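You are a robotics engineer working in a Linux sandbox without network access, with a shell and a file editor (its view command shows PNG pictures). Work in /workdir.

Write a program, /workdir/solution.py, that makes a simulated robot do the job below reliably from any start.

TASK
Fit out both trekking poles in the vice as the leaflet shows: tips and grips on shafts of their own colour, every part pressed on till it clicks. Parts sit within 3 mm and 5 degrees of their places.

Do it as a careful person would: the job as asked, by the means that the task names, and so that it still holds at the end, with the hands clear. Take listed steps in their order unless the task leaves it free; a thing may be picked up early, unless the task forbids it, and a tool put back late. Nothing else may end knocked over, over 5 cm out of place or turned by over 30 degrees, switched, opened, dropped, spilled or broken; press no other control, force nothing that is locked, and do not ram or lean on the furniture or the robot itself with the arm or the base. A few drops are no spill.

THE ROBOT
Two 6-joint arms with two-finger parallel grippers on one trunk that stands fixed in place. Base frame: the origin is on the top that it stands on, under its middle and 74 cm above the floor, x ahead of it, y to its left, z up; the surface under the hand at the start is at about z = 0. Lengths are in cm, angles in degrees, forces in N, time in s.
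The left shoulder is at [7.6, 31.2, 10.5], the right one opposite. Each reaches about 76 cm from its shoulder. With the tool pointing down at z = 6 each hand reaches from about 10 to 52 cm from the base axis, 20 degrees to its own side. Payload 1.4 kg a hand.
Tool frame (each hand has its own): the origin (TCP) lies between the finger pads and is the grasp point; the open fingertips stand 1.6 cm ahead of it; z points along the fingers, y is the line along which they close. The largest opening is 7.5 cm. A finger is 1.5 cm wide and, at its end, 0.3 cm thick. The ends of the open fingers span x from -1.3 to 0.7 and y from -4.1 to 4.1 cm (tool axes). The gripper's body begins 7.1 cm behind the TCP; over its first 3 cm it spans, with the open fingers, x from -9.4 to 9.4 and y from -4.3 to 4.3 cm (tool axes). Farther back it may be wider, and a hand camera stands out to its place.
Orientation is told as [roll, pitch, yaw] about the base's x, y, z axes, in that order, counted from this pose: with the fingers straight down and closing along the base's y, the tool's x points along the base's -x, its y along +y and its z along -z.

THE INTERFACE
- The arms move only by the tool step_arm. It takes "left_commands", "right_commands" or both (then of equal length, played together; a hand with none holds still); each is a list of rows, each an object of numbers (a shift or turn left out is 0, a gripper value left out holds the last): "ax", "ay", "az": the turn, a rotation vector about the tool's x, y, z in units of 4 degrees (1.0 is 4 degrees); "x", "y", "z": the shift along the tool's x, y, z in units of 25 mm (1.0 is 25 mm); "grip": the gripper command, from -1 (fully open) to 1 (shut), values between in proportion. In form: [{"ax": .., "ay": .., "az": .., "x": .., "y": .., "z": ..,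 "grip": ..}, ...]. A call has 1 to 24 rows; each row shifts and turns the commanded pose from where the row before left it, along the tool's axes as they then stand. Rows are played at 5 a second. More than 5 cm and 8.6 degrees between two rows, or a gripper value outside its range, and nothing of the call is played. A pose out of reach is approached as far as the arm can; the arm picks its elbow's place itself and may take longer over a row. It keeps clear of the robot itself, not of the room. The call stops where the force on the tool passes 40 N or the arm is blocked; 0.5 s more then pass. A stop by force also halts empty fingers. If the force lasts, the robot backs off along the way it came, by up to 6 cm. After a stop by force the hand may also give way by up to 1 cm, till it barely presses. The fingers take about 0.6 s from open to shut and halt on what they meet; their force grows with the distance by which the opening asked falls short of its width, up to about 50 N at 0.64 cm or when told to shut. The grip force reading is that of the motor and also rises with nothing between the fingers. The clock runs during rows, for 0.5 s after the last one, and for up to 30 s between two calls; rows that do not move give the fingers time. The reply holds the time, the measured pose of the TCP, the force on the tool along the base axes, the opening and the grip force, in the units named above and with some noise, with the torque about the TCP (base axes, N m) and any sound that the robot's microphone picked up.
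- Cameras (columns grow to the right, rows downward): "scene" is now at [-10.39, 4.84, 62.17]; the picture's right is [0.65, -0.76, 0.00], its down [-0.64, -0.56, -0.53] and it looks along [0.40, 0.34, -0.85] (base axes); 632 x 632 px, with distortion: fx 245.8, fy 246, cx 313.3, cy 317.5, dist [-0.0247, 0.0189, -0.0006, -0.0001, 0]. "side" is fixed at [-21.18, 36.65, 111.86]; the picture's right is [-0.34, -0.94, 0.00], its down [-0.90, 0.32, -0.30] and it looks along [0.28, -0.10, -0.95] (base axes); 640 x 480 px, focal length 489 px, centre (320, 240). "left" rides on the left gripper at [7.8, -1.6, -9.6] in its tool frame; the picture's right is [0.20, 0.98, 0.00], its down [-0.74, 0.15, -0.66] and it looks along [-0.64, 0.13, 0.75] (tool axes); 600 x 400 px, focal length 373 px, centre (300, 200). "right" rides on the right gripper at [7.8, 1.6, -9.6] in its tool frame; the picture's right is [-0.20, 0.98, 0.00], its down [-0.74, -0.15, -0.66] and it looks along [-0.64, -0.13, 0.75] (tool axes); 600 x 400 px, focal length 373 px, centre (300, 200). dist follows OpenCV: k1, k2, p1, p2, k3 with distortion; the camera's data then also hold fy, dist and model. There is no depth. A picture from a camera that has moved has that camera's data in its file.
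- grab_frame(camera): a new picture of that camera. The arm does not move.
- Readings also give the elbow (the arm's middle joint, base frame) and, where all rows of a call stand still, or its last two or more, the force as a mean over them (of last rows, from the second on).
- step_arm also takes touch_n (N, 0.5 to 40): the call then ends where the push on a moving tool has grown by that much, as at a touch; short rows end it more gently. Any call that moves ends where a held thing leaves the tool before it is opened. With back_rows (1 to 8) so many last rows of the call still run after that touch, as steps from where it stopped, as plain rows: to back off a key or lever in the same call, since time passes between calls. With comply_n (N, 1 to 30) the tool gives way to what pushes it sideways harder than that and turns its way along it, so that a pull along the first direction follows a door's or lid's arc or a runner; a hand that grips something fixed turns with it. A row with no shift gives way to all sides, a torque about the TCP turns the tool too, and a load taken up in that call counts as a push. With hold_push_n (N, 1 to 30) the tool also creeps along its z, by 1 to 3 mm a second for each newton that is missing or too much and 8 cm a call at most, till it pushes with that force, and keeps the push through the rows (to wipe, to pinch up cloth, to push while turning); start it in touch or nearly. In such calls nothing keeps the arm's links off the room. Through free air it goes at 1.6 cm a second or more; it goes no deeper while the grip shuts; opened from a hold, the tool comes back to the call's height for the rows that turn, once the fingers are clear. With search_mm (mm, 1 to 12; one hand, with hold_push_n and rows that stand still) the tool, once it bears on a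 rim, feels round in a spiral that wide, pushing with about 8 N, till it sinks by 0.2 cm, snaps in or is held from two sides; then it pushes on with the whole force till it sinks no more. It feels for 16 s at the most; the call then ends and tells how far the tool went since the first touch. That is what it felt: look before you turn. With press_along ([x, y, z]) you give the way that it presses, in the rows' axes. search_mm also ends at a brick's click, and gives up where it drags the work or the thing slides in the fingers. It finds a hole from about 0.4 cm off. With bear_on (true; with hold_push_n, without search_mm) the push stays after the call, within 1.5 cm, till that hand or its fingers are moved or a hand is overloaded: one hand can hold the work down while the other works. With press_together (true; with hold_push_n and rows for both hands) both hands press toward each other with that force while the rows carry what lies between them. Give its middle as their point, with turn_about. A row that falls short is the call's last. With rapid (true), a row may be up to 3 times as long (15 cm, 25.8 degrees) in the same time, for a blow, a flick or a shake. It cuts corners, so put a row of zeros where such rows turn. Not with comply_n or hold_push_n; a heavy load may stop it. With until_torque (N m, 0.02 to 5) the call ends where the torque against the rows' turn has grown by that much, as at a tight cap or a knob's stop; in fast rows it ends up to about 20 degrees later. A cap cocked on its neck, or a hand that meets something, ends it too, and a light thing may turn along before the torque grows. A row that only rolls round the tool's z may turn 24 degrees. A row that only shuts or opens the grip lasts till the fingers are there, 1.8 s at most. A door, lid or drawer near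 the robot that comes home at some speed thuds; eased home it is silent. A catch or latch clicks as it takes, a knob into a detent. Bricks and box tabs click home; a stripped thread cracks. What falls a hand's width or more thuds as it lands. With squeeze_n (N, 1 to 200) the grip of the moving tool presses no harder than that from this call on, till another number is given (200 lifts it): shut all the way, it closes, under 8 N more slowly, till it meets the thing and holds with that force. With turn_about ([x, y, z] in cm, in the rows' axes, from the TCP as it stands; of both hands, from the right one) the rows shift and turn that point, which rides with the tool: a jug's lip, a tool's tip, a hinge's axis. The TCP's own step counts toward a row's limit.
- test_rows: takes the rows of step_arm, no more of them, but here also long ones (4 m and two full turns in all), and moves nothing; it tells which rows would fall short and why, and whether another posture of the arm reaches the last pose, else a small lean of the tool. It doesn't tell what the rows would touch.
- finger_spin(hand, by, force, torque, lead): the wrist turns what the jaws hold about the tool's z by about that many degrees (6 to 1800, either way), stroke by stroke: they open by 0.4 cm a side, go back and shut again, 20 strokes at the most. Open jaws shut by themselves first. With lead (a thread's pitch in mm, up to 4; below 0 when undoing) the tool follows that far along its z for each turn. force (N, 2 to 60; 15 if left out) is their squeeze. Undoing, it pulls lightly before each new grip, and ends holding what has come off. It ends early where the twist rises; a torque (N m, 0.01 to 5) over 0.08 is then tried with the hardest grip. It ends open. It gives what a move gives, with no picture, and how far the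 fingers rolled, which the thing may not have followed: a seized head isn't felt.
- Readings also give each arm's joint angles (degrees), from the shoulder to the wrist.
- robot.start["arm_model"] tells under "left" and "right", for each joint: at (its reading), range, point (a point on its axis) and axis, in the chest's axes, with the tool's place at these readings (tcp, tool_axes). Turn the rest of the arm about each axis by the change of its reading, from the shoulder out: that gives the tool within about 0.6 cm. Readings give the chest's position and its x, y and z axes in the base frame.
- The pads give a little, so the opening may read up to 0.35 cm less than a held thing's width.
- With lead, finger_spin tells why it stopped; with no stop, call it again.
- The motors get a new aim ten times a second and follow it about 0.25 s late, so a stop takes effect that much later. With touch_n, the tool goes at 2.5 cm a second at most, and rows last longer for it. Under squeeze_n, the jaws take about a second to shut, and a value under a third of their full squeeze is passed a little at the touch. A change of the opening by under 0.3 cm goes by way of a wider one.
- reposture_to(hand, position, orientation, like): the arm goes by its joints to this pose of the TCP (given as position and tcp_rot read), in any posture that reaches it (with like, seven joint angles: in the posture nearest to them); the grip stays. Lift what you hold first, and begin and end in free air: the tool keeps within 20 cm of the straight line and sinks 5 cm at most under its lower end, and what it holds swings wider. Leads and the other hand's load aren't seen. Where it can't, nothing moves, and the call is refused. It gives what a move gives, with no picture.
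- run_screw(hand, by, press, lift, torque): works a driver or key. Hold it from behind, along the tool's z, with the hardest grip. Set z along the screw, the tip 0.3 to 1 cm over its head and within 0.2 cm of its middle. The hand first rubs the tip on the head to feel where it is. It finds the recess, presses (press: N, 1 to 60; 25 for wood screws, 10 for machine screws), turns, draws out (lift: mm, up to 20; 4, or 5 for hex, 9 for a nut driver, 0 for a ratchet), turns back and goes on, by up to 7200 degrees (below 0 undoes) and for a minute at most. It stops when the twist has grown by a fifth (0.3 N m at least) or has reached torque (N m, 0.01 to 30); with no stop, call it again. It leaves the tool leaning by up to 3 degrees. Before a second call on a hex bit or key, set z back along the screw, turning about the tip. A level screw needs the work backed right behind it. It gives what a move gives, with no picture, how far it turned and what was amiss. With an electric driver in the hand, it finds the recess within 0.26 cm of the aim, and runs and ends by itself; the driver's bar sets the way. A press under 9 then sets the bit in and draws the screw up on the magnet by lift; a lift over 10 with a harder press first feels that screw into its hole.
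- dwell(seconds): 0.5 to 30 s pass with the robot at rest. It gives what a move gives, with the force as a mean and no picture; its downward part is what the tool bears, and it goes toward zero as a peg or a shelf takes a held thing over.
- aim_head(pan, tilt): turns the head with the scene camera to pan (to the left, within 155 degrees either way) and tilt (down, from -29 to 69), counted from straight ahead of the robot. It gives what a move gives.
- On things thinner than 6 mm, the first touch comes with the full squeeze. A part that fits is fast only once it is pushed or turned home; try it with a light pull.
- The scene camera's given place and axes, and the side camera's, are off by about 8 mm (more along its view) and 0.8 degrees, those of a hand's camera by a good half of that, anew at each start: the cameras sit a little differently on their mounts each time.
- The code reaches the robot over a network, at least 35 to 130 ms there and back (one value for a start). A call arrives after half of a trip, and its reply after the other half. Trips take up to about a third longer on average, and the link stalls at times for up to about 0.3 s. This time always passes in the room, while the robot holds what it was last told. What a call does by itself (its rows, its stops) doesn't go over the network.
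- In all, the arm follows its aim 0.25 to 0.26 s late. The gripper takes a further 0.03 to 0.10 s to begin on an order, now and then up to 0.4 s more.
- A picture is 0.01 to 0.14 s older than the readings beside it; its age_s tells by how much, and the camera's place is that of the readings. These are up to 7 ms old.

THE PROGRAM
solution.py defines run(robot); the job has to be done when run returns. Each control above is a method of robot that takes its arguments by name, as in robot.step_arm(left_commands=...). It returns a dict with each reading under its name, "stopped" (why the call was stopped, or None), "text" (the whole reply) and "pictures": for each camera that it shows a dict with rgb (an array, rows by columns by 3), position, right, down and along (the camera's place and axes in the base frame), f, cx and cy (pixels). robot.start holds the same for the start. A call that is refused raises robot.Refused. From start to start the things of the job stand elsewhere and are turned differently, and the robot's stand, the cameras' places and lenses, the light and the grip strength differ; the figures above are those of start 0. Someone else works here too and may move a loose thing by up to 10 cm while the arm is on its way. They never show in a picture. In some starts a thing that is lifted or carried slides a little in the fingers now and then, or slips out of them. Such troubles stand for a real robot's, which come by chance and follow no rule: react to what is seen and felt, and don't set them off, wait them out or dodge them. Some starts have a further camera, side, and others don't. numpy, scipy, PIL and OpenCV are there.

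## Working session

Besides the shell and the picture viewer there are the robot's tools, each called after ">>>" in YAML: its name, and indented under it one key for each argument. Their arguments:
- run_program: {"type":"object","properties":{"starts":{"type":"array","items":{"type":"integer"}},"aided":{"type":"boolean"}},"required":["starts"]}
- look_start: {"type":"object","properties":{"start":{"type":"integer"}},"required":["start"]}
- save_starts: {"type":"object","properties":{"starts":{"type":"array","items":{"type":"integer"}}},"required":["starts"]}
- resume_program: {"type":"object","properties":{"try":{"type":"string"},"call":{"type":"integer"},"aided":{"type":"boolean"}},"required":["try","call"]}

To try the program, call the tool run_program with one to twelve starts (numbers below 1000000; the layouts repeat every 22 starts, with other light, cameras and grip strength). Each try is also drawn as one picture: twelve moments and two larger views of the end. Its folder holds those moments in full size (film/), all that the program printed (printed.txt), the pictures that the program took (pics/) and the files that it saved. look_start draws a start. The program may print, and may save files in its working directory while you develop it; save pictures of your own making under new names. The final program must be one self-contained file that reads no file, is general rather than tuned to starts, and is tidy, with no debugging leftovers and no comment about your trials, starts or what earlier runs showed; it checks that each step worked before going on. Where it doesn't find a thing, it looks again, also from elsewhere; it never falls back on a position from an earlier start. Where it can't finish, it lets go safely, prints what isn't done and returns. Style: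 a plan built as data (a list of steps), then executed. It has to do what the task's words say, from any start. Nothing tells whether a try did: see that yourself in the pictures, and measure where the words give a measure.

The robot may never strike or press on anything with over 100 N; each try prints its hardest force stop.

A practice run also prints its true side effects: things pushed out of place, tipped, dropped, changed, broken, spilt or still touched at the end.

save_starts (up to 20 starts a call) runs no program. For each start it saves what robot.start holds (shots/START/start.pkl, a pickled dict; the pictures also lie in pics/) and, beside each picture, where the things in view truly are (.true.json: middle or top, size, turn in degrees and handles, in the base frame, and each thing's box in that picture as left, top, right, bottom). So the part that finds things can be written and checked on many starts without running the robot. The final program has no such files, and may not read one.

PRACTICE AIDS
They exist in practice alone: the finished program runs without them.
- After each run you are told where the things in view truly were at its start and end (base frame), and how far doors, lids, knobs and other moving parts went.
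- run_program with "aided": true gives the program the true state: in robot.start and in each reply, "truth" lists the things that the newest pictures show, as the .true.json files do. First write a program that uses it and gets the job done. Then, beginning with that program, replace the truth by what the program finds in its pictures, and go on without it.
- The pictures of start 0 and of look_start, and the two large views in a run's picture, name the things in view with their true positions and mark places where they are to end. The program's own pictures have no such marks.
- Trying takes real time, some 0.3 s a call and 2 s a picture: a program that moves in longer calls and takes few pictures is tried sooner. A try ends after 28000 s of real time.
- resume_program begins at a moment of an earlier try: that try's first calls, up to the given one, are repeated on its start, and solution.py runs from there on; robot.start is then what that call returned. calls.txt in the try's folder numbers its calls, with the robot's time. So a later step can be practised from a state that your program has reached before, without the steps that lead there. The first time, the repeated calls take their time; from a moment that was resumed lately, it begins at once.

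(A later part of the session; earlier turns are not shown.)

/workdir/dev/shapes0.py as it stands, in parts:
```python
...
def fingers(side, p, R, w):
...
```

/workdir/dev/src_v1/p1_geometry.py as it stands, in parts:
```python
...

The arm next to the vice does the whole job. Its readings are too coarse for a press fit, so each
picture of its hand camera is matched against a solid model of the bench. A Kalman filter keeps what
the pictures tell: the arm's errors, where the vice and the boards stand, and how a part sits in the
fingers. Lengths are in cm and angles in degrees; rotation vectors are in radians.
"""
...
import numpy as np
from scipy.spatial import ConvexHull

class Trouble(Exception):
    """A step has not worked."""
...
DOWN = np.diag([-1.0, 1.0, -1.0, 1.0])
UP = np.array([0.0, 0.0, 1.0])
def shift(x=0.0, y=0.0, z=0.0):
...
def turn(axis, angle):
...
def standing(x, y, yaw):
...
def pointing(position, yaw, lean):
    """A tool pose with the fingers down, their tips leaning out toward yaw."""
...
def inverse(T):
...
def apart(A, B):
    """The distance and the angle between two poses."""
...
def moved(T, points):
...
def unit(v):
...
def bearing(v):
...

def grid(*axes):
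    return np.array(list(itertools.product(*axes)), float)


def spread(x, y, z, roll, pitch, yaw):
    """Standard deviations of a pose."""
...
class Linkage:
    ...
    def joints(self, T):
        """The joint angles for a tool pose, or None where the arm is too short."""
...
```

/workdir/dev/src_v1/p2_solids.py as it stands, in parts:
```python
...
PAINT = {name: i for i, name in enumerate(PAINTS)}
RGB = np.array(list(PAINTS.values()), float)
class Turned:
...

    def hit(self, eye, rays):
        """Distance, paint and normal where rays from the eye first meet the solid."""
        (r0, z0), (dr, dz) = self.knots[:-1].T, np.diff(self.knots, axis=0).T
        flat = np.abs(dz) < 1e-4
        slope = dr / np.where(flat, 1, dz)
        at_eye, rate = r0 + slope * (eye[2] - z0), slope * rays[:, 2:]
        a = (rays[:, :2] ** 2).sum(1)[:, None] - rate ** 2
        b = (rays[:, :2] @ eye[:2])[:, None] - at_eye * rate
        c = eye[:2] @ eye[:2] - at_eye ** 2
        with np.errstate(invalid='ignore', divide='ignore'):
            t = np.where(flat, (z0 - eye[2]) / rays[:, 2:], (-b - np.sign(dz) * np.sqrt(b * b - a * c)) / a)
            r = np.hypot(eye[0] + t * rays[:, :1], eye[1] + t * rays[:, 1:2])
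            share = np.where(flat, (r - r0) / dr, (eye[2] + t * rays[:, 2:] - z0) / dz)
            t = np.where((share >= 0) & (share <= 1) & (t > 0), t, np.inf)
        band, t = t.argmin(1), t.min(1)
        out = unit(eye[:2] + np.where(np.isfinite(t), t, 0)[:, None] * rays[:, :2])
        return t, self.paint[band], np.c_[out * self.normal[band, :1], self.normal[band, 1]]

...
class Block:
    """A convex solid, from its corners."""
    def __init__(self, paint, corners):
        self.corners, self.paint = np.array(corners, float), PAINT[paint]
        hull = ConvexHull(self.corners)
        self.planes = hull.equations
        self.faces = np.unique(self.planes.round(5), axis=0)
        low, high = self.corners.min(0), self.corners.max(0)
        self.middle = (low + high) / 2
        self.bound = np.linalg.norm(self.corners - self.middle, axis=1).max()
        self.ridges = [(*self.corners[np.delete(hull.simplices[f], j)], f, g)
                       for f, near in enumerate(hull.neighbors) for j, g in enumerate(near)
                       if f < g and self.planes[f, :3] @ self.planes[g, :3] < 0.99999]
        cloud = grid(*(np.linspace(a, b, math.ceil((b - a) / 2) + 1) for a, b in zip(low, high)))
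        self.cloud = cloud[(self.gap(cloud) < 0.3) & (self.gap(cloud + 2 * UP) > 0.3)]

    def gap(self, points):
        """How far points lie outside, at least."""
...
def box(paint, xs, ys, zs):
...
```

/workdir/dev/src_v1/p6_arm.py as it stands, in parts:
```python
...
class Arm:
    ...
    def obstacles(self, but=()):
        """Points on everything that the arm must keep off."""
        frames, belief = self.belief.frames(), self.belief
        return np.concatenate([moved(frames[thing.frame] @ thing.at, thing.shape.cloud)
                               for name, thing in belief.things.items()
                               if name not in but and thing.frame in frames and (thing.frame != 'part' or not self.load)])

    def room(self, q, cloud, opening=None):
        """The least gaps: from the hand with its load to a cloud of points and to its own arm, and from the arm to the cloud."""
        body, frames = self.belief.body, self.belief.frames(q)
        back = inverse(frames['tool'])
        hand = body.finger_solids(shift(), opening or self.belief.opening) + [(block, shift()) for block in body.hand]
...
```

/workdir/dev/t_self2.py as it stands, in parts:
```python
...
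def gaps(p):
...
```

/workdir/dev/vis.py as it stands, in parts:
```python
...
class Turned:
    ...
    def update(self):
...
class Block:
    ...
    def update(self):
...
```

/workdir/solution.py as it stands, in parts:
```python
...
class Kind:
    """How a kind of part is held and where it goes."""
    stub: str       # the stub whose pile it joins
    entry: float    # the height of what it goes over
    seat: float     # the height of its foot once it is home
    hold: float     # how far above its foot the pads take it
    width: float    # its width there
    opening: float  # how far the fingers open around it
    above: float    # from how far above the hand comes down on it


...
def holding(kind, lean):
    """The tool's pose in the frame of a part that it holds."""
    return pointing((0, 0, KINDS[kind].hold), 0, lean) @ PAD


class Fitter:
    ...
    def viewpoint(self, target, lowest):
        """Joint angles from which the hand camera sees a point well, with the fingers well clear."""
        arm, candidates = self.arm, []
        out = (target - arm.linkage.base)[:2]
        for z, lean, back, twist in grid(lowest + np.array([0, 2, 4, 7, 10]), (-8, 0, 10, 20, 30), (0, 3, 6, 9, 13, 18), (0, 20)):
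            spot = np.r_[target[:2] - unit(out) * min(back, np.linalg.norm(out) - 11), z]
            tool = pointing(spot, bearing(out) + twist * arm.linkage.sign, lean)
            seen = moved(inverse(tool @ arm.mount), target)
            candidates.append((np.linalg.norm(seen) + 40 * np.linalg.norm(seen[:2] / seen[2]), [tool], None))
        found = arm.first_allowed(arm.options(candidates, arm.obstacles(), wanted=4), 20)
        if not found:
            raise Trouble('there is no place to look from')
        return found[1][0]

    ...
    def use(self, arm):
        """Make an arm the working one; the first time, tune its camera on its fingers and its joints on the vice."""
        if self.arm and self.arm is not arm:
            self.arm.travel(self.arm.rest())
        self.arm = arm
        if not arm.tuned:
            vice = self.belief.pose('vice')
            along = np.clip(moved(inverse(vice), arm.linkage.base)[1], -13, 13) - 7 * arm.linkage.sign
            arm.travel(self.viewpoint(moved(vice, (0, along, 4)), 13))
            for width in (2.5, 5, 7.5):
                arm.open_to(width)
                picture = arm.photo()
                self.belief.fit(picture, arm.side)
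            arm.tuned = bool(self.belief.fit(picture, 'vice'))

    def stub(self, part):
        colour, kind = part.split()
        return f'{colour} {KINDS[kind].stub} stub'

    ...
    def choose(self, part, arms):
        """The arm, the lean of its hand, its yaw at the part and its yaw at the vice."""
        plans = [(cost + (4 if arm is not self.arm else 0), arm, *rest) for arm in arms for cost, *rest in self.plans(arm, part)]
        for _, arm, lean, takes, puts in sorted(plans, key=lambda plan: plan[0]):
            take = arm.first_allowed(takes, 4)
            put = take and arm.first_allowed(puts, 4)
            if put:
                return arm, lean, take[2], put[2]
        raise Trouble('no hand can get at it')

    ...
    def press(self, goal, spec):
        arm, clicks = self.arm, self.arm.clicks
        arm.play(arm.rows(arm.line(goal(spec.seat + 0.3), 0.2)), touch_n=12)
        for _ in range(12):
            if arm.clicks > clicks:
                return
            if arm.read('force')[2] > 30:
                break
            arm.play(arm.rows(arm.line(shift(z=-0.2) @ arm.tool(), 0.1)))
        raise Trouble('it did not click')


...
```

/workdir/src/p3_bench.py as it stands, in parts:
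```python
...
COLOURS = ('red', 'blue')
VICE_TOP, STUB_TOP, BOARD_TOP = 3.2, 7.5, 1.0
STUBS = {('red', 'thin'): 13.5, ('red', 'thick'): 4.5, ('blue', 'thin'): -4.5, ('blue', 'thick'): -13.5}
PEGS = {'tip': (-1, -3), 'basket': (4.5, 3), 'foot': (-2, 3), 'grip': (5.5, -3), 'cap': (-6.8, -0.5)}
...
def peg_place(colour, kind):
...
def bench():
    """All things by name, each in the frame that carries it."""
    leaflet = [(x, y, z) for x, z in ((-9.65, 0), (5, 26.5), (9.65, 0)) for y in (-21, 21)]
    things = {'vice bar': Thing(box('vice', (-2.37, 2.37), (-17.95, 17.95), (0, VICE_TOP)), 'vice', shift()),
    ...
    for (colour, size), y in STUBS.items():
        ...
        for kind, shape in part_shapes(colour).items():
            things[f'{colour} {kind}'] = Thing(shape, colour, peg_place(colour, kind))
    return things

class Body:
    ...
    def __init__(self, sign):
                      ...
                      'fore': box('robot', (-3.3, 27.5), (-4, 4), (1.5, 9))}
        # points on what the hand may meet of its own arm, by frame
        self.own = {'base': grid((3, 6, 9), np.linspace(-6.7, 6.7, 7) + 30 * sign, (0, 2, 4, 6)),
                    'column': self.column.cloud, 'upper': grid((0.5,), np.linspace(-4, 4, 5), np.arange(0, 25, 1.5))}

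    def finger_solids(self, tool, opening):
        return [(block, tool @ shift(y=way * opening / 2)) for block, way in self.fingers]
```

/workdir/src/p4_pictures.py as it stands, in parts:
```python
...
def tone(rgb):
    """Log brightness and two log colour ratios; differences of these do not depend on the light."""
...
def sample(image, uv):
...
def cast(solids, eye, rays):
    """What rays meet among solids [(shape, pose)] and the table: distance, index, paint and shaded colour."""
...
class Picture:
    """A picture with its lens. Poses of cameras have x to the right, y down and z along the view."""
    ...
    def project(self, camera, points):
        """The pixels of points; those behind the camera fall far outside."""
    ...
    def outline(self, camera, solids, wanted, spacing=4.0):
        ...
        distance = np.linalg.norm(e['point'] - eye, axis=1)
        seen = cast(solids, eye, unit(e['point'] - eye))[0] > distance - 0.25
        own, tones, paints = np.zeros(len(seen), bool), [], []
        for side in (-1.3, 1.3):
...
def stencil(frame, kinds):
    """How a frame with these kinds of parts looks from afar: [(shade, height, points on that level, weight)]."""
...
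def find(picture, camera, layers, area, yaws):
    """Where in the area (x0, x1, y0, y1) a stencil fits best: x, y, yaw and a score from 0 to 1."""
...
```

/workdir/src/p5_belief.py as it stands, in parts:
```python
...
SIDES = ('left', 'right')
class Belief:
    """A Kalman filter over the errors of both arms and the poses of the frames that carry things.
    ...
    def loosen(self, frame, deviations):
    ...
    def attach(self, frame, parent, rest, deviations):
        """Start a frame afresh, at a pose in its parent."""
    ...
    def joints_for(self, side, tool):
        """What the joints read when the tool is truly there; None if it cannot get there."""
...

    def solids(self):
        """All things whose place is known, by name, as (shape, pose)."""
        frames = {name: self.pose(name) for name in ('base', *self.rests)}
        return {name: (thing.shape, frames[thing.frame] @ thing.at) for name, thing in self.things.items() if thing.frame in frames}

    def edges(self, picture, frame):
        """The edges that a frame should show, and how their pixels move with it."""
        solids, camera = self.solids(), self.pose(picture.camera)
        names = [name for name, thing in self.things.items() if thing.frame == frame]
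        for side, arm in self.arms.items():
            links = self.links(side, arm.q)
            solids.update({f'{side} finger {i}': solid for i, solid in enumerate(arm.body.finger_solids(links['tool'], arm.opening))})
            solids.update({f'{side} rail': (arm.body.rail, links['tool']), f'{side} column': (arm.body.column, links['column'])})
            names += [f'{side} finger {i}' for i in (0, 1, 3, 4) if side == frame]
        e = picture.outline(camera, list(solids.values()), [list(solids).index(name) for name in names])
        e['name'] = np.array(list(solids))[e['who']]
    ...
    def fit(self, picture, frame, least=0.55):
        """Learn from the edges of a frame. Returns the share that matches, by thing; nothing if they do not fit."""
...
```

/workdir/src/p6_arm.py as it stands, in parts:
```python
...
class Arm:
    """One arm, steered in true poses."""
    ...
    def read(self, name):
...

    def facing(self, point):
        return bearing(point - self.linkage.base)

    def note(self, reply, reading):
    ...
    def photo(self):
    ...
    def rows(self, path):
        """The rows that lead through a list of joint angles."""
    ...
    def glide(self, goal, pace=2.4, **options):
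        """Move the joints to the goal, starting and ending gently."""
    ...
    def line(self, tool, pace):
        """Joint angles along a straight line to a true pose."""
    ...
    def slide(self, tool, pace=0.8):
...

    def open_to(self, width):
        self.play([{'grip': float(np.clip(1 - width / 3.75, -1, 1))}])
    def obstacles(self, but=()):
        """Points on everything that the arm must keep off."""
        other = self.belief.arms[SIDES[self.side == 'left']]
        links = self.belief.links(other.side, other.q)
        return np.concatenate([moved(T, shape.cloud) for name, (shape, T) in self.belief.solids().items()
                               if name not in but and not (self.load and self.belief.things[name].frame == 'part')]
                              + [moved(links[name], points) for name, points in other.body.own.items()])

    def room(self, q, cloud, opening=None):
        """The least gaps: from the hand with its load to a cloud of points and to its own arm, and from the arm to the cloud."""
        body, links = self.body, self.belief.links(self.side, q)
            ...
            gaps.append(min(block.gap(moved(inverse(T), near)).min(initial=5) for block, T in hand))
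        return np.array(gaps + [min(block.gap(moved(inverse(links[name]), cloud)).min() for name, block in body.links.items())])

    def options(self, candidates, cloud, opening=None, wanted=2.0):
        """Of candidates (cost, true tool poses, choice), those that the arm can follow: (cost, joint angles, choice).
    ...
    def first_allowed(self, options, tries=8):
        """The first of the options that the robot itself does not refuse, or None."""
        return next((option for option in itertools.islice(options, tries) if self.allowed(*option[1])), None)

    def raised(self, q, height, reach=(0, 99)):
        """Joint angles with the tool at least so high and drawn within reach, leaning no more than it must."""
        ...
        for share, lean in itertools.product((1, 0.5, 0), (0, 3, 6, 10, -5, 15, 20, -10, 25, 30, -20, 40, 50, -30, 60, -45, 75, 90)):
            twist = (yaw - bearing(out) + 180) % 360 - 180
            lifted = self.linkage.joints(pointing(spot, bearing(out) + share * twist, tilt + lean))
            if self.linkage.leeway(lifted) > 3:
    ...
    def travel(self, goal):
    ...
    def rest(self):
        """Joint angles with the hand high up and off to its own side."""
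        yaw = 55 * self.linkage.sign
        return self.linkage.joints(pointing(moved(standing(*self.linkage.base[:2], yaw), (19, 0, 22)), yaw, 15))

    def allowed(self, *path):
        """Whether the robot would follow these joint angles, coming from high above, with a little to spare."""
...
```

View /workdir/dev/m0.png

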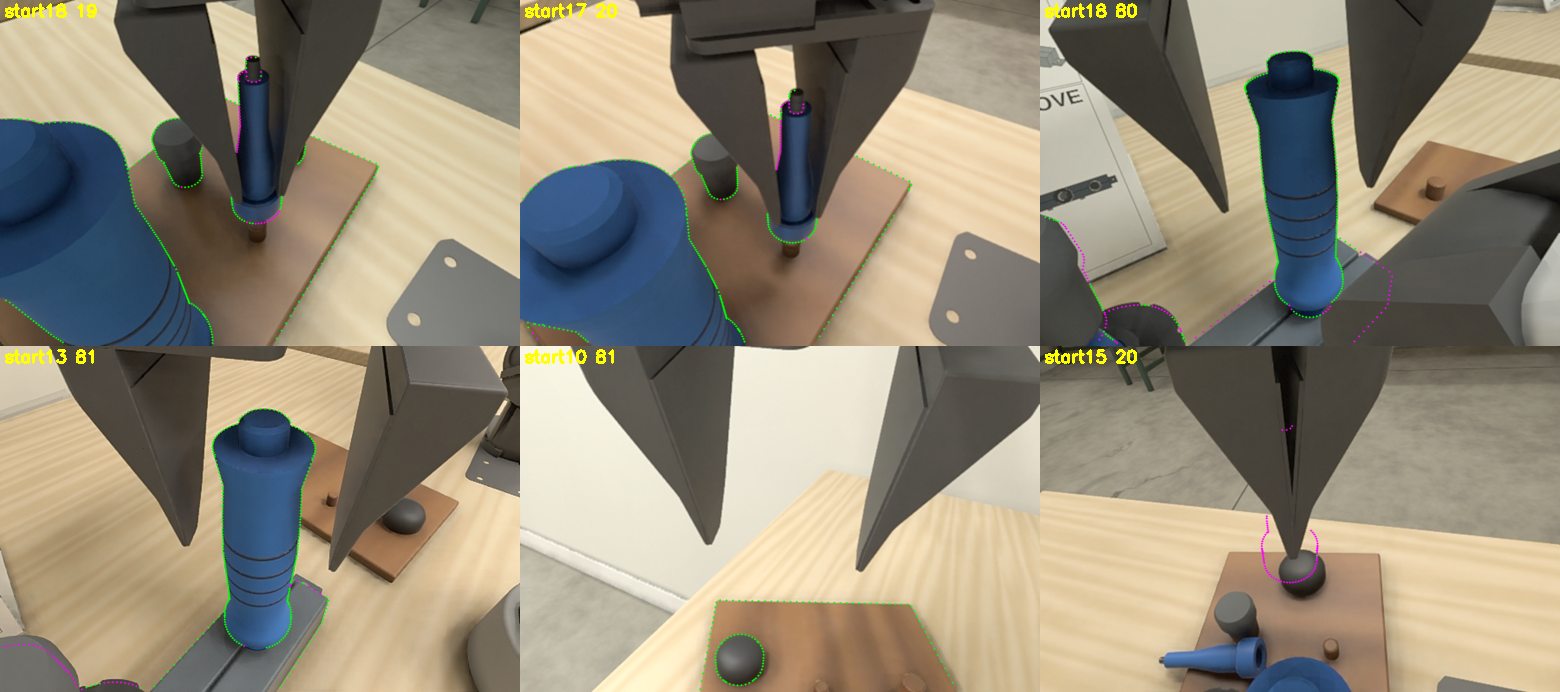

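```bash
cd /workdir; mkdir -p dev/src_v2; cp src/*.py dev/src_v2/; python3 - <<'EOF'
def sub(p,a,b,n=1):
    s=open(p).read(); assert s.count(a)>=1,(p,a); open(p,'w').write(s.replace(a,b) if n==0 else s.replace(a,b,n))
p='src/p1_geometry.py'
sub(p,'''The arm next to the vice does the whole job. Its readings are too coarse for a press fit, so each
picture of its hand camera is matched against a solid model of the bench. A Kalman filter keeps what
the pictures tell: the arm's errors, where the vice and the boards stand, and how a part sits in the
fingers. Lengths are in cm and angles in degrees; rotation vectors are in radians.''',
'''The readings of the arms are too coarse for a press fit, so each picture of a hand camera is matched
against a solid model of the bench. A Kalman filter keeps what the pictures tell: the errors of the
arms, where the vice and the boards stand, and how a part sits in the fingers. A part that has slipped
out, or that cannot be fitted as it is held, is stood up on the table and taken anew.

Lengths are in cm and angles in degrees; rotation vectors are in radians.''')
sub(p,'''def grid(*axes):''','''def wrapped(angle):
    return (angle + 180) % 360 - 180


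def respun(T, yaw):
    """T, spun about its own z so that its y lies across the bearing yaw."""
    return T @ turn('z', bearing(turn('z', yaw)[:3, 1] @ T[:3, :3]) - 90)


def tilt_of(T, yaw):
    """How far the z of T is tilted from upright toward the bearing yaw."""
    return math.degrees(math.atan2(T[:3, 2] @ turn('z', yaw)[:3, 0], T[2, 2]))


def grid(*axes):''')
p='src/p2_solids.py'
sub(p,'''        self.cloud = cloud[(self.gap(cloud) < 0.3) & (self.gap(cloud + 2 * UP) > 0.3)]''',
'''        outer = np.any([self.gap(cloud + step) > 0.3 for step in 2 * np.r_[np.eye(3), -np.eye(3)[:2]]], 0)
        self.cloud = cloud[(self.gap(cloud) < 0.3) & outer]''')
sub(p,'''    def hit(self, eye, rays):
        """Distance, paint and normal where''','''    def resting(self, spot, yaw, tilt):
        """The pose tilted toward yaw in which the solid rests on a spot, with its middle right above."""
        T = turn('z', yaw) @ turn('y', tilt) @ shift(*-self.middle)
        lowest = ((self.knots[:, 1] - self.top / 2) * T[2, 2] - self.knots[:, 0] * abs(T[2, 0])).min()
        return shift(*spot - lowest * UP) @ T

    def width(self, height):
        """The greatest width within a finger's breadth of a height."""
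        return 2 * np.hypot(*self.cloud[np.abs(self.cloud[:, 2] - height) < 1.3, :2].T).max()

    def hit(self, eye, rays):
        """Distance, paint and normal where''')
p='src/p3_bench.py'
sub(p,'''VICE_TOP, STUB_TOP, BOARD_TOP = 3.2, 7.5, 1.0
''','''VICE_TOP, BOARD_TOP = 3.2, 1.0
# In the frame of the vice: the table (x0, x1, y0, y1), and points on the walls behind it and at its left end.
TABLE = (-25, 44, -69, 69)
WALLS = np.r_[grid((43,), np.arange(-69, 70, 4), np.arange(4, 42, 4)), grid(np.arange(-30, 43, 4), (68,), np.arange(4, 54, 4))]
''')
sub(p,'''        # points on what the hand may meet of its own arm, by frame
        self.own = {'base': grid((3, 6, 9), np.linspace(-6.7, 6.7, 7) + 30 * sign, (0, 2, 4, 6)),
                    'column': self.column.cloud, 'upper': grid((0.5,), np.linspace(-4, 4, 5), np.arange(0, 25, 1.5))}

    def finger_solids(self, tool, opening):
        return [(block, tool @ shift(y=way * opening / 2)) for block, way in self.fingers]
''','''        self.plate = box('robot', (2.5, 9.5), np.add((-9.8, 9.8), 30 * sign), (0, 0.6))
        self.socket = box('robot', (3, 9), np.add((-6.7, 6.7), 30 * sign), (0, 6))
        # points on what the hand may meet of its own arm, by link
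        self.own = {'base': np.r_[self.socket.cloud, self.plate.cloud], 'column': self.column.cloud,
                    'upper': grid((0.5,), np.linspace(-4, 4, 5), np.arange(0, 25, 1.5))}
        self.corners = np.concatenate([block.corners for block in self.hand])
        self.tips = grid(self.FINGER[0][1:3], (0,), self.FINGER[0][:1])

    def finger_solids(self, tool, opening):
        return [(block, tool @ shift(y=way * opening / 2)) for block, way in self.fingers]

    def solids(self, links, opening):
        """All of the arm, fingers first, as (shape, pose)."""
        parts = {'base': [self.plate, self.socket], 'column': [self.column], 'tool': self.hand,
                 **{name: [block] for name, block in self.links.items()}}
        return self.finger_solids(links['tool'], opening) + [(shape, links[name]) for name in parts for shape in parts[name]]
''')
p='src/p4_pictures.py'
sub(p,"""        seen = cast(solids, eye, unit(e['point'] - eye))[0] > distance - 0.25
""","""        seen = (cast(solids, eye, unit(e['point'] - eye))[0] > distance - 0.25) & (distance > 8)
""")
p='src/p5_belief.py'
sub(p,'''    def edges(self, picture, frame):
        """The edges that a frame should show, and how their pixels move with it."""
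        solids, camera = self.solids(), self.pose(picture.camera)
        names = [name for name, thing in self.things.items() if thing.frame == frame]
        for side, arm in self.arms.items():
            links = self.links(side, arm.q)
            solids.update({f'{side} finger {i}': solid for i, solid in enumerate(arm.body.finger_solids(links['tool'], arm.opening))})
            solids.update({f'{side} rail': (arm.body.rail, links['tool']), f'{side} column': (arm.body.column, links['column'])})
            names += [f'{side} finger {i}' for i in (0, 1, 3, 4) if side == frame]
''','''    def scenery(self):
        """The things and the arms, by name."""
        return self.solids() | {f'{side} {i}': solid for side, arm in self.arms.items() for i, solid in enumerate(arm.solids())}

    def edges(self, picture, frame):
        """The edges that a frame should show, and how their pixels move with it. A tool shows those of its fingers."""
        solids, camera = self.scenery(), self.pose(picture.camera)
        names = [name for name, thing in self.things.items() if thing.frame == frame]
        names += [f'{frame} {i}' for i in (0, 1, 3, 4) if frame in SIDES]
''')
s=open(p).read()
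s+='''
    def settle(self, picture, part, guesses, least=0.55):
        """Put a part at that one of the guesses (parent, pose, deviations) which fits best. Returns whether one fits."""
        thing = self.things[part]
        states = [(0, self.x, self.P, self.rests, thing.frame, thing.at)]
        for guess in guesses:
            self.x, self.P, self.rests = (item.copy() for item in states[0][1:4])
            self.attach('part', *guess)
            thing.frame, thing.at = 'part', shift()
            share = self.fit(picture, 'part', least).get(part, 0)
            states.append((share, self.x, self.P, self.rests, thing.frame, thing.at))
        share, self.x, self.P, self.rests, thing.frame, thing.at = max(states, key=lambda state: state[0])
        return share > 0
'''
open(p,'w').write(s)

p='src/p6_arm.py'
sub(p,'''    def facing(self, point):
        return bearing(point - self.linkage.base)
''','''    def solids(self):
        return self.body.solids(self.belief.links(self.side, self.q), self.opening)

    def facing(self, point):
        return bearing(point - self.linkage.base)

    def reach(self, point):
        return np.linalg.norm((point - self.linkage.base)[..., :2], axis=-1)
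''')
sub(p,'''    def open_to(self, width):''','''    def feel(self, tool, force):
        """Go straight to a true pose unless the hand meets that force; returns whether it did."""
        stopped = self.play(self.rows(self.line(tool, 0.2)), touch_n=force)
        if self.load and self.is_empty():
            raise Trouble('it has slipped out')
        return bool(stopped)

    def is_empty(self):
        return self.opening < 0.4 or 'left the tool' in str(self.reply['stopped'])

    def open_to(self, width):''')
sub(p,'''        other = self.belief.arms[SIDES[self.side == 'left']]
        links = self.belief.links(other.side, other.q)
        return np.concatenate([moved(T, shape.cloud) for name, (shape, T) in self.belief.solids().items()
                               if name not in but and not (self.load and self.belief.things[name].frame == 'part')]
                              + [moved(links[name], points) for name, points in other.body.own.items()])
''','''        belief = self.belief
        solids = [solid for name, solid in belief.solids().items()
                  if name not in but and not (self.load and belief.things[name].frame == 'part')]
        solids += belief.arms[SIDES[self.side == 'left']].solids()
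        pegs = [moved(belief.pose(colour) @ peg_place(colour, kind), [(0, 0, 1.6)])
                for colour in COLOURS for kind in PEGS if kind != 'basket']
        points = np.concatenate([moved(T, shape.cloud) for shape, T in solids] + pegs + [moved(belief.pose('vice'), WALLS)])
        return points[self.reach(points) < 75]
''')
sub(p,'''        """The least gaps: from the hand with its load to a cloud of points and to its own arm, and from the arm to the cloud."""''',
'''        """The least gaps from the hand with its load to the table or a cloud of points, from the hand to its
        own arm, and from the arm to the cloud."""''')
sub(p,'''        return np.array(gaps + [min(block''','''        gaps[0] = min(gaps[0], moved(links['tool'], body.corners)[:, 2].min(), moved(links['tool'], body.tips)[:, 2].min() + 2)
        return np.array(gaps + [min(block''')
sub(p,'''self.allowed(*option[1])''','''self.allowed(*option[1][:2])''')
sub(p,'''            twist = (yaw - bearing(out) + 180) % 360 - 180
            lifted = self.linkage.joints(pointing(spot, bearing(out) + share * twist, tilt + lean))''',
'''            lifted = self.linkage.joints(pointing(spot, bearing(out) + share * wrapped(yaw - bearing(out)), tilt + lean))''')
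sub(p,'''        """Joint angles with the hand high up and off to its own side."""
        yaw = 55 * self.linkage.sign
        return self.linkage.joints(pointing(moved(standing(*self.linkage.base[:2], yaw), (19, 0, 22)), yaw, 15))
''','''        """Joint angles with the hand high up, and as far off to its own side as there is room."""
        cloud = self.obstacles()
        poses = [standing(*self.linkage.base[:2], yaw * self.linkage.sign) @ pointing((19, 0, 22), 0, 15) for yaw in (55, 40, 25, 10, 0)]
        return max(map(self.linkage.joints, poses), key=lambda q: min(4, *self.room(q, cloud)[::2]))
''')
EOF
cat > src/p5b_stray.py <<'EOF'


# ---------------------------------------------------------------- finding a part that is not in its place

class Evidence:
    """What a picture tells of a missing part, on a grid just above the table.

    It is 1 where the part's paint shows and nothing known explains that, -1 where the part cannot be, else 0.
    """

    STEP, LEVEL = 0.25, 1.0

    def __init__(self, belief, picture, shape):
        camera = belief.pose(picture.camera) if picture.camera in belief.rests else picture.given
        self.shape, self.eye, self.solids = shape, camera[:3, 3], list(belief.scenery().values())
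        axes = np.arange(*TABLE[:2], self.STEP), np.arange(*TABLE[2:], self.STEP), [self.LEVEL]
        points = moved(belief.pose('vice'), np.stack(np.meshgrid(*axes, indexing='ij'), -1)[:, :, 0])
        self.rays, uv = unit(points - self.eye), picture.project(camera, points)
        seen = picture.shows(uv) & (self.rays[..., 2] < -0.4)
        paints, flat = np.full(seen.shape, -1), np.zeros(seen.shape, bool)
        depth, who, paints[seen], _ = cast(self.solids, self.eye, self.rays[seen])
        flat[seen] = self.eye[2] + depth * self.rays[seen][:, 2] < VICE_TOP + 0.1
        self.cells, self.map = points, np.zeros(seen.shape, np.float32)
        if (paints == PAINT['table']).sum() < 400:
            return
        tones = sample(picture.tones, uv.clip(-9, 999))
        tones -= np.percentile(tones[paints == PAINT['table']], 50, 0) - tone(RGB[PAINT['table']])
        blur = np.ones((2 * round(0.022 * np.median(depth) / self.STEP) + 1,) * 2, np.uint8)
        near = {paint: cv2.dilate(np.uint8(paints == paint), blur) > 0 for paint in np.unique(paints[seen])}
        known = np.min([np.where(near[paint], self.unlike(tones, paint), 99) for paint in near], 0)
        own = self.unlike(tones, shape.paint[0])
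        shows = seen & (own < 3) & (own < known - 1)
        for paint in ('paper', 'robot'):
            shows &= ~near.get(PAINT[paint], np.zeros_like(seen)) | flat & (shape.paint[0] in (PAINT['red'], PAINT['blue']))
        self.map[flat & (own > known + 1)], self.map[shows] = -1, 1

    @staticmethod
    def unlike(tones, paint):
        """How far tones are from a paint in any light and shade, in standard deviations."""
        wants = tone(np.outer((0.3, 0.42, 0.6, 0.8, 1.1), RGB[paint]))
        slack = 0.06 + 0.1 * np.linalg.norm(wants[-1, 1:])
        return np.sqrt(np.min([(((tones - want) / np.float32([0.15, slack, slack])) ** 2).sum(-1) for want in wants], 0))

    def patches(self):
        """Where the paint shows, the largest patch first: its cell, and the spot on which the part would rest there."""
        mask = cv2.morphologyEx(np.uint8(self.map > 0), cv2.MORPH_OPEN, np.ones((2, 2), np.uint8))
        _, _, stats, middles = cv2.connectedComponentsWithStats(cv2.morphologyEx(mask, cv2.MORPH_CLOSE, np.ones((5, 5), np.uint8)))
        areas, found = stats[1:, cv2.CC_STAT_AREA] * self.STEP ** 2, []
        for index in np.argsort(-areas)[:(areas > 2).sum()][:3]:
            cell = tuple(np.rint(middles[index + 1, ::-1]).astype(int))
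            ray = self.rays[cell]
            height = min(VICE_TOP, self.eye[2] + cast(self.solids, self.eye, ray[None])[0][0] * ray[2])
            found.append((cell, self.eye + ray * (height + 1 - self.eye[2]) / ray[2] - UP))
        return found

    def poses(self, cell, spot, tilts):
        """The poses near a patch whose silhouettes cover it best, two for each tilt."""
        half, play = round(1.5 * self.shape.bound / self.STEP) + 6, round((self.shape.bound / 2 + 1) / self.STEP)
        window = lambda array, r: array[np.ix_(*(np.arange(c - r, c + r + 1).clip(0, n - 1) for c, n in zip(cell, array.shape)))]
        rays, around, found = window(self.rays, half).reshape(-1, 3), window(self.map, half + play), []
        along = np.array([self.cells[1, 0] - self.cells[0, 0], self.cells[0, 1] - self.cells[0, 0]])
        for tilt in tilts:
            scored = []
            for yaw in range(0, 360, 10 if tilt % 180 else 360):
                pose = self.shape.resting(spot, yaw, tilt)
                middle = moved(pose, self.shape.middle)
                pose = shift(*self.rays[cell] * (middle[2] - spot[2] - 1) / self.rays[cell][2] * (1, 1, 0)) @ pose
                outline = np.float32(cast([(self.shape, pose)], self.eye, rays)[1] >= 0).reshape(2 * half + 1, -1)
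                _, score, _, best = cv2.minMaxLoc(cv2.matchTemplate(around, outline, cv2.TM_CCORR))
                step = (np.array(best[::-1]) - play) @ along * (self.eye[2] - middle[2]) / (self.eye[2] - self.LEVEL)
                scored.append((score, yaw, shift(*step) @ pose))
            first = max(scored, key=lambda item: item[0])
            others = [item for item in scored if abs(wrapped(item[1] - first[1])) > 90]
            found += [first, *sorted(others, key=lambda item: -item[0])[:1]]
        top = max(item[0] for item in found)
        return [pose for score, _, pose in found if score > 0.6 * top]
EOF
cat > src/p7_job.py <<'EOF'


# ---------------------------------------------------------------- choosing how to move a part

@dataclass
class Kind:
    """How a kind of part is held and where it goes."""
    stub: str       # the stub whose pile it joins
    entry: float    # the height of what it goes over
    seat: float     # the height of its foot once it is home
    holds: tuple    # how far above its foot the pads take it; the first is the one for pressing it on
    opening: float  # how far the fingers open around it
    above: float    # from how far above the hand comes down on it
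    rests: tuple    # the tilts at which it can lie
    halfway: float  # the tilt at which it is let go when it cannot be stood up in one move


KINDS = {'tip': Kind('thin', 7.5, 5.8, (2.05, 3.4, 5.2), 3.6, 3.0, (0, 97), 97),
         'basket': Kind('thin', 13.0, 6.95, (1.2,), 6.4, 2.0, (0, 25, 155, 180), 80),
         'foot': Kind('thin', 13.0, 10.55, (2.3, 2.9), 4.3, 2.8, (0, 82, 180), 82),
         'grip': Kind('thick', 7.5, 4.5, (5.8, 3.5, 8), 5.8, 3.0, (0, 91), 91),
         'cap': Kind('thick', 16.4, 15.5, (1.15,), 5.3, 2.4, (0, 90, 150, 180), 90)}
PARTS = [f'{colour} {kind}' for kind in KINDS for colour in COLOURS]
TWISTS = np.arange(-112, 113, 7)


def holding(hold, lean):
    """The tool's pose in the frame of a part that it holds."""
    return pointing((0, 0, hold), 0, lean) @ shift(0.25, 0, -0.9)


def peek(options):
    """The cost of the first of some options, and all of them again; None if there are none."""
    first = next(options, None)
    return first and (first[0], itertools.chain([first], options))


class Planner:
    """The ways in which an arm can take a part from where it is now, and put it elsewhere."""

    def __init__(self, arm, part):
        belief, (colour, kind) = arm.belief, part.split()
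        self.arm, self.spec, self.shape = arm, KINDS[kind], belief.things[part].shape
        self.source, self.stub = belief.pose(part), belief.pose(f'{colour} {self.spec.stub} stub')[:3, 3]
        self.tall = [solid for name, solid in belief.solids().items() if name.endswith('grip') and name != part]
        self.cloud, points = arm.obstacles([part]), moved(self.source, self.shape.cloud)
        self.middle, self.floor = points.mean(0), points[:, 2].min()
        beside = lambda point, radius: np.linalg.norm((self.cloud - point)[:, :2], axis=1) < radius
        pile = beside(self.stub, 2.7) & (self.cloud[:, 2] > VICE_TOP + 0.1)
        self.around_stub = self.cloud[~pile]
        self.around_source = self.cloud[~(beside(self.middle, self.shape.bound + 4) & (self.cloud[:, 2] < self.floor + 0.4))]
        spots = moved(belief.pose('vice'), grid(np.arange(-10, 30, 3), np.arange(-57, 58, 3), (0,)))
        spots = spots[np.abs(arm.reach(spots) - 31) < 17]
        low = np.r_[self.cloud[self.cloud[:, 2] < 8], arm.body.own['base']]
        free = cKDTree(low[:, :2]).query(spots[:, :2])[0]
        costs = np.linalg.norm(spots - self.stub, axis=1) / 5 + np.maximum(0, 11 - free)
        self.spots = [(costs[i], spots[i]) for i in np.argsort(costs) if free[i] > 5][:24]

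    def grasps(self, holds):
        """Yields (lean on the part, the tool's pose in the part's frame, the yaws at which it can be taken so)."""
        upright = abs(self.source[2, 2]) > 0.98
        yaws = self.arm.facing(self.middle) + TWISTS if upright else bearing(self.source[:3, 2]) + np.array([0, 180])
        for hold, lean in itertools.product(holds, range(-175, 181, 5)):
            fitting = [yaw for yaw in yaws if -36 < wrapped(lean - tilt_of(self.source, yaw)) < 51]
            if fitting:
                frame = respun(self.source, fitting[0])
                tool = frame @ holding(hold, lean)
                spare = moved(tool, self.arm.body.tips)[:, 2].min() - self.floor - 0.15
                yield lean, inverse(frame) @ shift(z=max(0, -spare)) @ tool, fitting

    def takes(self, hand, yaws):
        """Options to take the part, by yaw. It costs to twist the wrist and to have a grip stand in the view."""
        points, candidates = moved(self.source, self.shape.cloud[::5]), []
        for yaw in yaws:
            tool = respun(self.source, yaw) @ hand
            eye = (tool @ self.arm.mount)[:3, 3]
            hidden = np.mean(cast(self.tall, eye, unit(points - eye))[0] < np.linalg.norm(points - eye, axis=1) - 0.5)
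            cost = abs(wrapped(yaw - self.arm.facing(self.middle))) / 30 + 6 * hidden
            candidates.append((cost, [shift(z=self.spec.above) @ tool, tool], yaw))
        return self.arm.options(candidates, self.around_source, self.spec.opening)

    def mounts(self, hand):
        """Options to press the part on, by yaw. The hand must lean so that its camera sees the stub from above."""
        lean, spec = -tilt_of(hand @ DOWN, 0), self.spec
        cost = abs(lean) / 3 + (self.arm.reach(self.stub) / 22) ** 2
        candidates = [(cost + abs(twist) / 20, [standing(*self.stub[:2], yaw) @ shift(z=z) @ hand for z in (spec.entry + 1.5, spec.seat - 0.5)], yaw)
                      for twist in TWISTS if -14 < lean < 44 for yaw in [self.arm.facing(self.stub) + twist]]
        return self.arm.options(candidates, self.around_stub, spec.opening)

    def stands(self, hand, tilt):
        """Options to let the part go on a free spot of the table at a tilt, by its pose. It must be easy to take from there."""
        arm, lean, candidates = self.arm, -tilt_of(hand @ DOWN, 0), []
        tilt = math.copysign(tilt, lean)
        tool = self.shape.resting(np.zeros(3), 0, tilt) @ hand
        fall = max(0, 0.7 - moved(tool, arm.body.corners)[:, 2].min(), 0.1 - moved(tool, arm.body.tips)[:, 2].min())
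        if fall > (2.5 if tilt else 0.4):
            return iter(())
        for (cost, spot), twist in itertools.product(self.spots, (0, -30, 30, -60, 60, -90, 90)):
            yaw = arm.facing(spot) + twist
            pose = self.shape.resting(spot + fall * UP, yaw, tilt)
            lying = any(abs(abs(tilt) - rest) < 5 for rest in self.spec.rests if rest % 180)
            again = pointing(spot + 2.5 * UP, bearing(-pose[:3, 2]) if lying else arm.facing(spot), 42 if tilt else 15)
            candidates.append((cost + abs(twist) / 30 + 8 * fall, [shift(z=2.5) @ pose @ hand, pose @ hand, again], pose))
        return arm.options(candidates, self.cloud, self.spec.opening)

    def puts(self, hand, aim):
        """Options to bring the part onto its stub (aim 0) or, failing that, as near to upright as may be (aims 1 to 3)."""
        return self.stands(hand, (0, self.spec.halfway, 180)[aim - 1]) if aim else self.mounts(hand)

    def moves(self, aim):
        """Yields (cost, the tool's pose in the part's frame, options to take it, options to put it)."""
        for lean, hand, yaws in self.grasps(self.spec.holds if aim else self.spec.holds[:1]):
            if aim or -14 < lean < 44:
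                takes = peek(self.takes(hand, yaws))
                puts = takes and peek(self.puts(hand, aim))
                if puts:
                    yield takes[0] + puts[0], hand, takes[1], puts[1]


# ---------------------------------------------------------------- the job

class Fitter:
    def __init__(self, robot):
        self.robot, self.belief = robot, Belief()
        self.arms, self.arm = [Arm(robot, side, self.belief) for side in SIDES], None
        self.aim, self.last_seen, self.misses = 0, None, 0

    # ------------------------------------------------------------ looking

    def survey(self, scene, frames=('vice', 'leaflet', *COLOURS)):
        """Find frames roughly in a picture of the scene camera."""
        for frame in frames:
            y = self.belief.pose('vice')[1, 3]
            area = {'vice': (5, 40, -45, 45), 'leaflet': (28, 56, y - 25, y + 25),
                    'red': (-5, 45, y + 18, y + 55), 'blue': (-5, 45, y - 55, y - 18)}[frame]
            self.spot(frame, scene, scene.given, area)

    def spot(self, frame, picture, camera, area):
        """Start a frame afresh where it shows best in an area; returns how well it shows."""
        kinds = [kind for kind in KINDS if frame in COLOURS and self.belief.things[f'{frame} {kind}'].frame == frame]
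        yaws = np.arange(-30, 31, 1.5) if frame == 'vice' else np.arange(-60, 61, 4)
        *place, score = find(picture, camera, stencil(frame, kinds), area, yaws)
        self.belief.attach(frame, 'base', standing(*place), spread(1.5, 1.5, 0, 0, 0, 2 if frame == 'vice' else 5))
        return score

    def overview(self):
        """A picture of the scene camera with the arms out of its way."""
        self.park()
        return Picture(self.robot.grab_frame(camera='scene'), 'scene')

    def view(self, target, lowest):
        """A picture from where the hand camera sees a point well, with the fingers well clear."""
        arm, candidates = self.arm, []
        out = (target - arm.linkage.base)[:2]
        for z, lean, back, twist in grid(lowest + np.array([0, 2, 4, 7, 10]), (-8, 0, 10, 20, 30), (0, 3, 6, 9, 13, 18), (0, 20)):
            spot = np.r_[target[:2] - unit(out) * min(back, np.linalg.norm(out) - 11), z]
            tool = pointing(spot, bearing(out) + twist * arm.linkage.sign, lean)
            seen = moved(inverse(tool @ arm.mount), target)
            candidates.append((np.linalg.norm(seen) + 40 * np.linalg.norm(seen[:2] / seen[2]), [tool], None))
        found = arm.first_allowed(arm.options(candidates, arm.obstacles(), wanted=4), 20)
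        if not found:
            raise Trouble('there is no place to look from')
        arm.travel(found[1][0])
        return arm.photo()

    def measure(self, frame, target, lowest):
        """Look at a point of the vice or a board and fit that frame; where it is not as thought, find it again."""
        belief = self.belief
        for attempt in range(3):
            picture = self.view(moved(belief.pose(frame), target), lowest + 4 * attempt)
            if belief.fit(picture, frame):
                return
            belief.loosen(frame, spread(1, 1, 0, 0, 0, 4))
            if belief.fit(picture, frame):
                return
            if attempt:
                self.survey(self.overview(), [frame])
        raise Trouble(f'the {frame} frame is not to be found')

    def use(self, arm):
        """Make an arm the working one; the first time, tune its camera on its fingers and its joints on the vice."""
        if self.arm not in (None, arm):
            self.arm.travel(self.arm.rest())
        self.arm = arm
        if not arm.tuned:
            for width in (2.5, 5, 7.5):
                arm.open_to(width)
                self.belief.fit(arm.photo(), arm.side)
            along = np.clip(moved(inverse(self.belief.pose('vice')), arm.linkage.base)[1], -13, 13) - 7 * arm.linkage.sign
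            self.measure('vice', (0, along, 4), 13)
            arm.tuned = True

    def lose(self, part):
        self.last_seen = self.belief.pose(part)[:3, 3] * (1, 1, 0)
        self.belief.things[part].frame, self.arm.load = 'lost', None

    def haunts(self, part):
        """Yields spots at which to look for a lost part: where it was, what the scene camera hints at, and all around."""
        yield self.last_seen
        yield from (spot for _, spot in Evidence(self.belief, self.overview(), self.belief.things[part].shape).patches())
        spots = moved(self.belief.pose('vice'), grid((-15, 0, 15), np.arange(-56, 57, 14), (0,)))
        yield from sorted(spots, key=lambda spot: np.linalg.norm(spot - self.last_seen))

    def examine(self, part, spot, lowest):
        """Look for a lost part around a spot. Returns the picture and what it tells."""
        self.use(min(self.arms, key=lambda arm: abs(arm.reach(spot) - 22) + 20 * (arm is not self.arm)))
        self.arm.open_to(7.5)
        picture = self.view(spot + UP, lowest)
        for frame in ('vice', *COLOURS):
            self.belief.fit(picture, frame)
        return picture, Evidence(self.belief, picture, self.belief.things[part].shape)

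    def seek(self, part):
        """Find a lost part, and how it lies."""
        belief, (colour, kind) = self.belief, part.split()
        spec, stub = KINDS[kind], belief.pose(f'{colour} {KINDS[kind].stub} stub')[:3, 3]
        if np.linalg.norm((stub - self.last_seen)[:2]) < 3:
            picture = self.view(np.r_[stub[:2], spec.seat + 2], spec.entry + belief.things[part].shape.top + 2)
            belief.fit(picture, 'vice')
            heights = np.arange(spec.seat, spec.entry + 0.5, 1.0)
            if belief.settle(picture, part, [('base', shift(*stub[:2], z), spread(0.15, 0.15, 0.5, 3, 3, 0)) for z in heights], 0.65):
                return
        for haunt in self.haunts(part):
            try:
                for _, hint in self.examine(part, haunt, 17)[1].patches():
                    picture, evidence = self.examine(part, hint, hint[2] + belief.things[part].shape.top + 5)
                    poses = [pose for cell, spot in evidence.patches() if np.linalg.norm(spot - hint) < 6
                             for pose in evidence.poses(cell, spot, spec.rests)]
                    if belief.settle(picture, part, [('base', pose, spread(0.3, 0.3, 0.25, 6, 6, 6)) for pose in poses]):
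                        return
            except Trouble:
                continue
        raise Trouble('it is nowhere to be seen')

    def locate(self, part):
        """See that a part is where it is thought to be, or else find it."""
        belief, thing = self.belief, self.belief.things[part]
        if thing.frame in COLOURS:
            self.use(self.choose(part, self.arms)[0])
            self.measure(thing.frame, thing.at[:3, 3] / 2, 17)
        elif thing.frame == 'part':
            pose = belief.pose(part)
            picture = self.view(moved(pose, thing.shape.middle), moved(pose, thing.shape.cloud)[:, 2].max() + 5)
            if not belief.settle(picture, part, [('base', pose, spread(0.3, 0.3, 0.2, 2, 2, 2))], 0.7):
                self.lose(part)
        if thing.frame == 'lost':
            self.seek(part)

    def see_held(self, picture, part):
        """Measure how the part sits in the fingers, even if it has slid."""
        belief, side = self.belief, self.arm.side
        held = inverse(self.arm.tool()) @ belief.pose(part)
        if not belief.settle(picture, part, [(side, held, spread(0.15, 0.05, 0.15, 0.8, 2, 0))], 0.8):
            return belief.settle(picture, part, [(side, held, spread(0.15 * k, 0.05, 0.15 * k, 1, 2 * k, 0)) for k in (1, 3, 8)])
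        return True

    # ------------------------------------------------------------ handling

    def choose(self, part, arms):
        """The best move of a part: the arm, its aim, the tool's pose in the part's frame and the yaw at which to take it."""
        planners = [Planner(arm, part) for arm in arms]
        for aim in range(4):
            moves = [(cost + 4 * (planner.arm is not self.arm), planner.arm, *rest) for planner in planners for cost, *rest in planner.moves(aim)]
            for _, arm, hand, takes, puts in sorted(moves, key=lambda move: move[0]):
                take = arm.first_allowed(takes, 5)
                if take and arm.first_allowed(puts, 5):
                    return arm, aim, hand, take[2]
        raise Trouble('no hand can get at it')

    def steer(self, goal, look, within):
        """Go to a pose that the pictures keep correcting. Returns whether any of them showed what it should."""
        seen = False
        for _ in range(4):
            self.arm.slide(goal())
            seen |= look(self.arm.photo())
            distance, angle = apart(self.arm.tool(), goal())
            if distance < within and angle < 10 * within:
                break
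        return seen

    def take(self, part):
        """Get a part into the fingers and lift it clear."""
        belief, thing, spec = self.belief, self.belief.things[part], KINDS[part.split()[1]]
        self.locate(part)
        arm, _, hand, yaw = self.choose(part, self.arms)
        self.use(arm)
        arm.open_to(spec.opening)
        carrier, clear = thing.frame, 3
        grasp = lambda up: shift(z=up) @ respun(belief.pose(part), yaw) @ hand
        look = lambda picture: belief.fit(picture, carrier).get(part, 0) > 0.35
        arm.travel(arm.joints_for(grasp(spec.above)))
        seen = look(arm.photo())
        if not (self.steer(lambda: grasp(1), look, 0.2) or seen):
            self.lose(part)
            raise Trouble('it is not where it should be')
        self.steer(lambda: grasp(0), look, 0.15)
        held = inverse(arm.tool()) @ respun(belief.pose(part), yaw)
        arm.open_to(0)
        if not 0.6 < arm.opening < thing.shape.width(hand[2, 3]) + 1:
            arm.open_to(spec.opening)
            self.lose(part)
            raise Trouble('the fingers did not close on it')
        if self.on_stub(part):
            clear = spec.entry + 1 - belief.pose(part)[2, 3]
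        held[1, 3] = 0
        belief.attach('part', arm.side, held, spread(0.15, 0.05, 0.15, 1, 2, 0))
        thing.frame, thing.at, arm.load = 'part', shift(), Block('robot', thing.shape.cloud)
        if not self.on_stub(part):
            arm.slide(shift(z=clear) @ arm.tool(), 0.5)
        picture = arm.photo()
        self.see_held(picture, part)
        if carrier in COLOURS:
            belief.loosen(carrier, spread(0.2, 0.2, 0, 0, 0, 1))
            belief.fit(picture, carrier)

    def stub(self, part):
        colour, kind = part.split()
        return self.belief.pose(f'{colour} {KINDS[kind].stub} stub')[:3, 3]

    def on_stub(self, part):
        foot = self.belief.pose(part)[:3, 3]
        return np.linalg.norm((foot - self.stub(part))[:2]) < 0.8 and foot[2] < KINDS[part.split()[1]].entry + 0.2

    def hand(self):
        return inverse(self.belief.pose('part')) @ self.arm.tool()

    def put(self, part, aims=range(4)):
        """Press the held part on or, if it cannot be as it is held, let it go on the table for a better hold."""
        if self.on_stub(part):
            return self.press(part, bearing(self.belief.pose(part)[:3, 0]))
        planner = Planner(self.arm, part)
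        for aim in aims:
            found = self.arm.first_allowed(planner.puts(self.hand(), aim))
            if found:
                return self.set_down(part, found[2]) if aim else self.mount(part, found[2])
        raise Trouble('there is nowhere to put it')

    def let_go(self, part):
        """Open the fingers, draw them off a little, and note where the part stays."""
        self.belief.attach('part', 'base', self.belief.pose(part), spread(0.1, 0.1, 0.3, 1, 1, 1))
        self.arm.load = None
        self.arm.open_to(KINDS[part.split()[1]].opening)
        self.arm.slide(shift(z=1.5) @ self.arm.tool())

    def set_down(self, part, pose):
        arm = self.arm
        arm.travel(arm.joints_for(shift(z=2.5) @ pose @ self.hand()))
        self.see_held(arm.photo(), part)
        arm.slide(shift(z=0.6) @ pose @ self.hand())
        arm.feel(shift(z=-0.1) @ pose @ self.hand(), 6)
        self.let_go(part)

    def over_stub(self, part, yaw, height):
        """The pose of the tool that holds the part upright on the axis of its stub."""
        return standing(*self.stub(part)[:2], yaw) @ shift(z=height) @ self.hand()

    def mount(self, part, yaw):
        """Carry the held part over its stub, line the two up by sight, and press it on."""
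        arm, spec = self.arm, KINDS[part.split()[1]]
        look = lambda picture: self.see_held(picture, part) & bool(self.belief.fit(picture, 'vice'))
        arm.travel(arm.joints_for(self.over_stub(part, yaw, spec.entry + 1.5)))
        look(arm.photo())
        self.steer(lambda: self.over_stub(part, yaw, spec.entry + 0.4), look, 0.1)
        if spec.entry > spec.seat + 4:
            self.steer(lambda: self.over_stub(part, yaw, spec.seat + 3), look, 0.1)
        self.press(part, yaw)

    def press(self, part, yaw):
        """Push the held part down its stub till it clicks, then let go and see that it sits."""
        arm, belief, (colour, kind) = self.arm, self.belief, part.split()
        spec, clicks, push = KINDS[kind], arm.clicks, 0.2
        for _ in range(20):
            height, force = belief.pose(part)[2, 3], arm.read('force')[2]
            if arm.clicks > clicks or force > 30 or push > 2:
                break
            if height > spec.seat + 0.7 and force < 6:
                arm.feel(self.over_stub(part, yaw, spec.seat + 0.3), 12)
            else:
                arm.slide(shift(z=-push) @ arm.tool(), 0.1)
                push *= 1.5 if belief.pose(part)[2, 3] > height - 0.05 else 1
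        if arm.clicks == clicks and not self.holds_fast(part, yaw):
            self.misses += 1
            raise Trouble('it did not click')
        self.let_go(part)
        belief.things[part].frame, belief.things[part].at = 'vice', shift(0, STUBS[colour, spec.stub], spec.seat)
        belief.fit(arm.photo(), 'vice')

    def holds_fast(self, part, yaw):
        """Draw the held part off its stub; returns whether it resists that, down on its seat."""
        spec = KINDS[part.split()[1]]
        self.arm.slide(shift(z=0.3) @ self.arm.tool(), 0.2)
        for _ in range(3):
            if not self.arm.feel(self.over_stub(part, yaw, spec.entry + 1), 25):
                return False
        return self.belief.pose(part)[2, 3] < spec.seat + 0.5

    def recover(self, part):
        """After a trouble, get the hand clear, and trust what is known a little less."""
        arm = self.arm
        if arm is None:
            return
        if arm.load and (arm.is_empty() or arm.play([{}] * 3) or arm.is_empty()):
            self.lose(part)
            arm.open_to(KINDS[part.split()[1]].opening)
        for frame in ('vice', *COLOURS):
            self.belief.loosen(frame, spread(0.3, 0.3, 0, 0, 0, 0.7))
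        if not (arm.load and self.on_stub(part)):
            arm.glide(arm.raised(arm.q, arm.tool()[2, 3] + 3), 0.6)

    # ------------------------------------------------------------ the steps of the plan

    def begin(self):
        self.survey(Picture(self.robot.start, 'scene'))
        for arm in self.arms:
            arm.glide(arm.raised(arm.q, 18))
            arm.glide(arm.raised(arm.q, 22, (19, 19)))
        self.park()

    def fit_out(self, part):
        """Get a part home, going on from wherever it is after each trouble."""
        self.misses, trouble = 0, None
        for _ in range(12):
            try:
                if trouble:
                    trouble = None
                    self.recover(part)
                if not (self.arm and self.arm.load):
                    self.take(part)
                self.put(part, range(self.misses % 3 == 2, 4))
            except (Trouble, self.robot.Refused) as error:
                trouble = error
                print(f'{part}: {error}')
            if self.belief.things[part].frame == 'vice':
                return
        raise Trouble(trouble or 'it cannot be brought onto its stub')

    def park(self):
        for arm in sorted(self.arms, key=lambda arm: arm is not self.arm):
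            arm.travel(arm.rest())
EOF
sed -i 's/from scipy.spatial import ConvexHull/from scipy.spatial import ConvexHull, cKDTree/' src/p1_geometry.py; ls src; python3 -c "exec(open('dev/ld.py').read())"
```

```text
p1_geometry.py
p2_solids.py
p3_bench.py
p4_pictures.py
p5_belief.py
p5b_stray.py
p6_arm.py
p7_job.py
```

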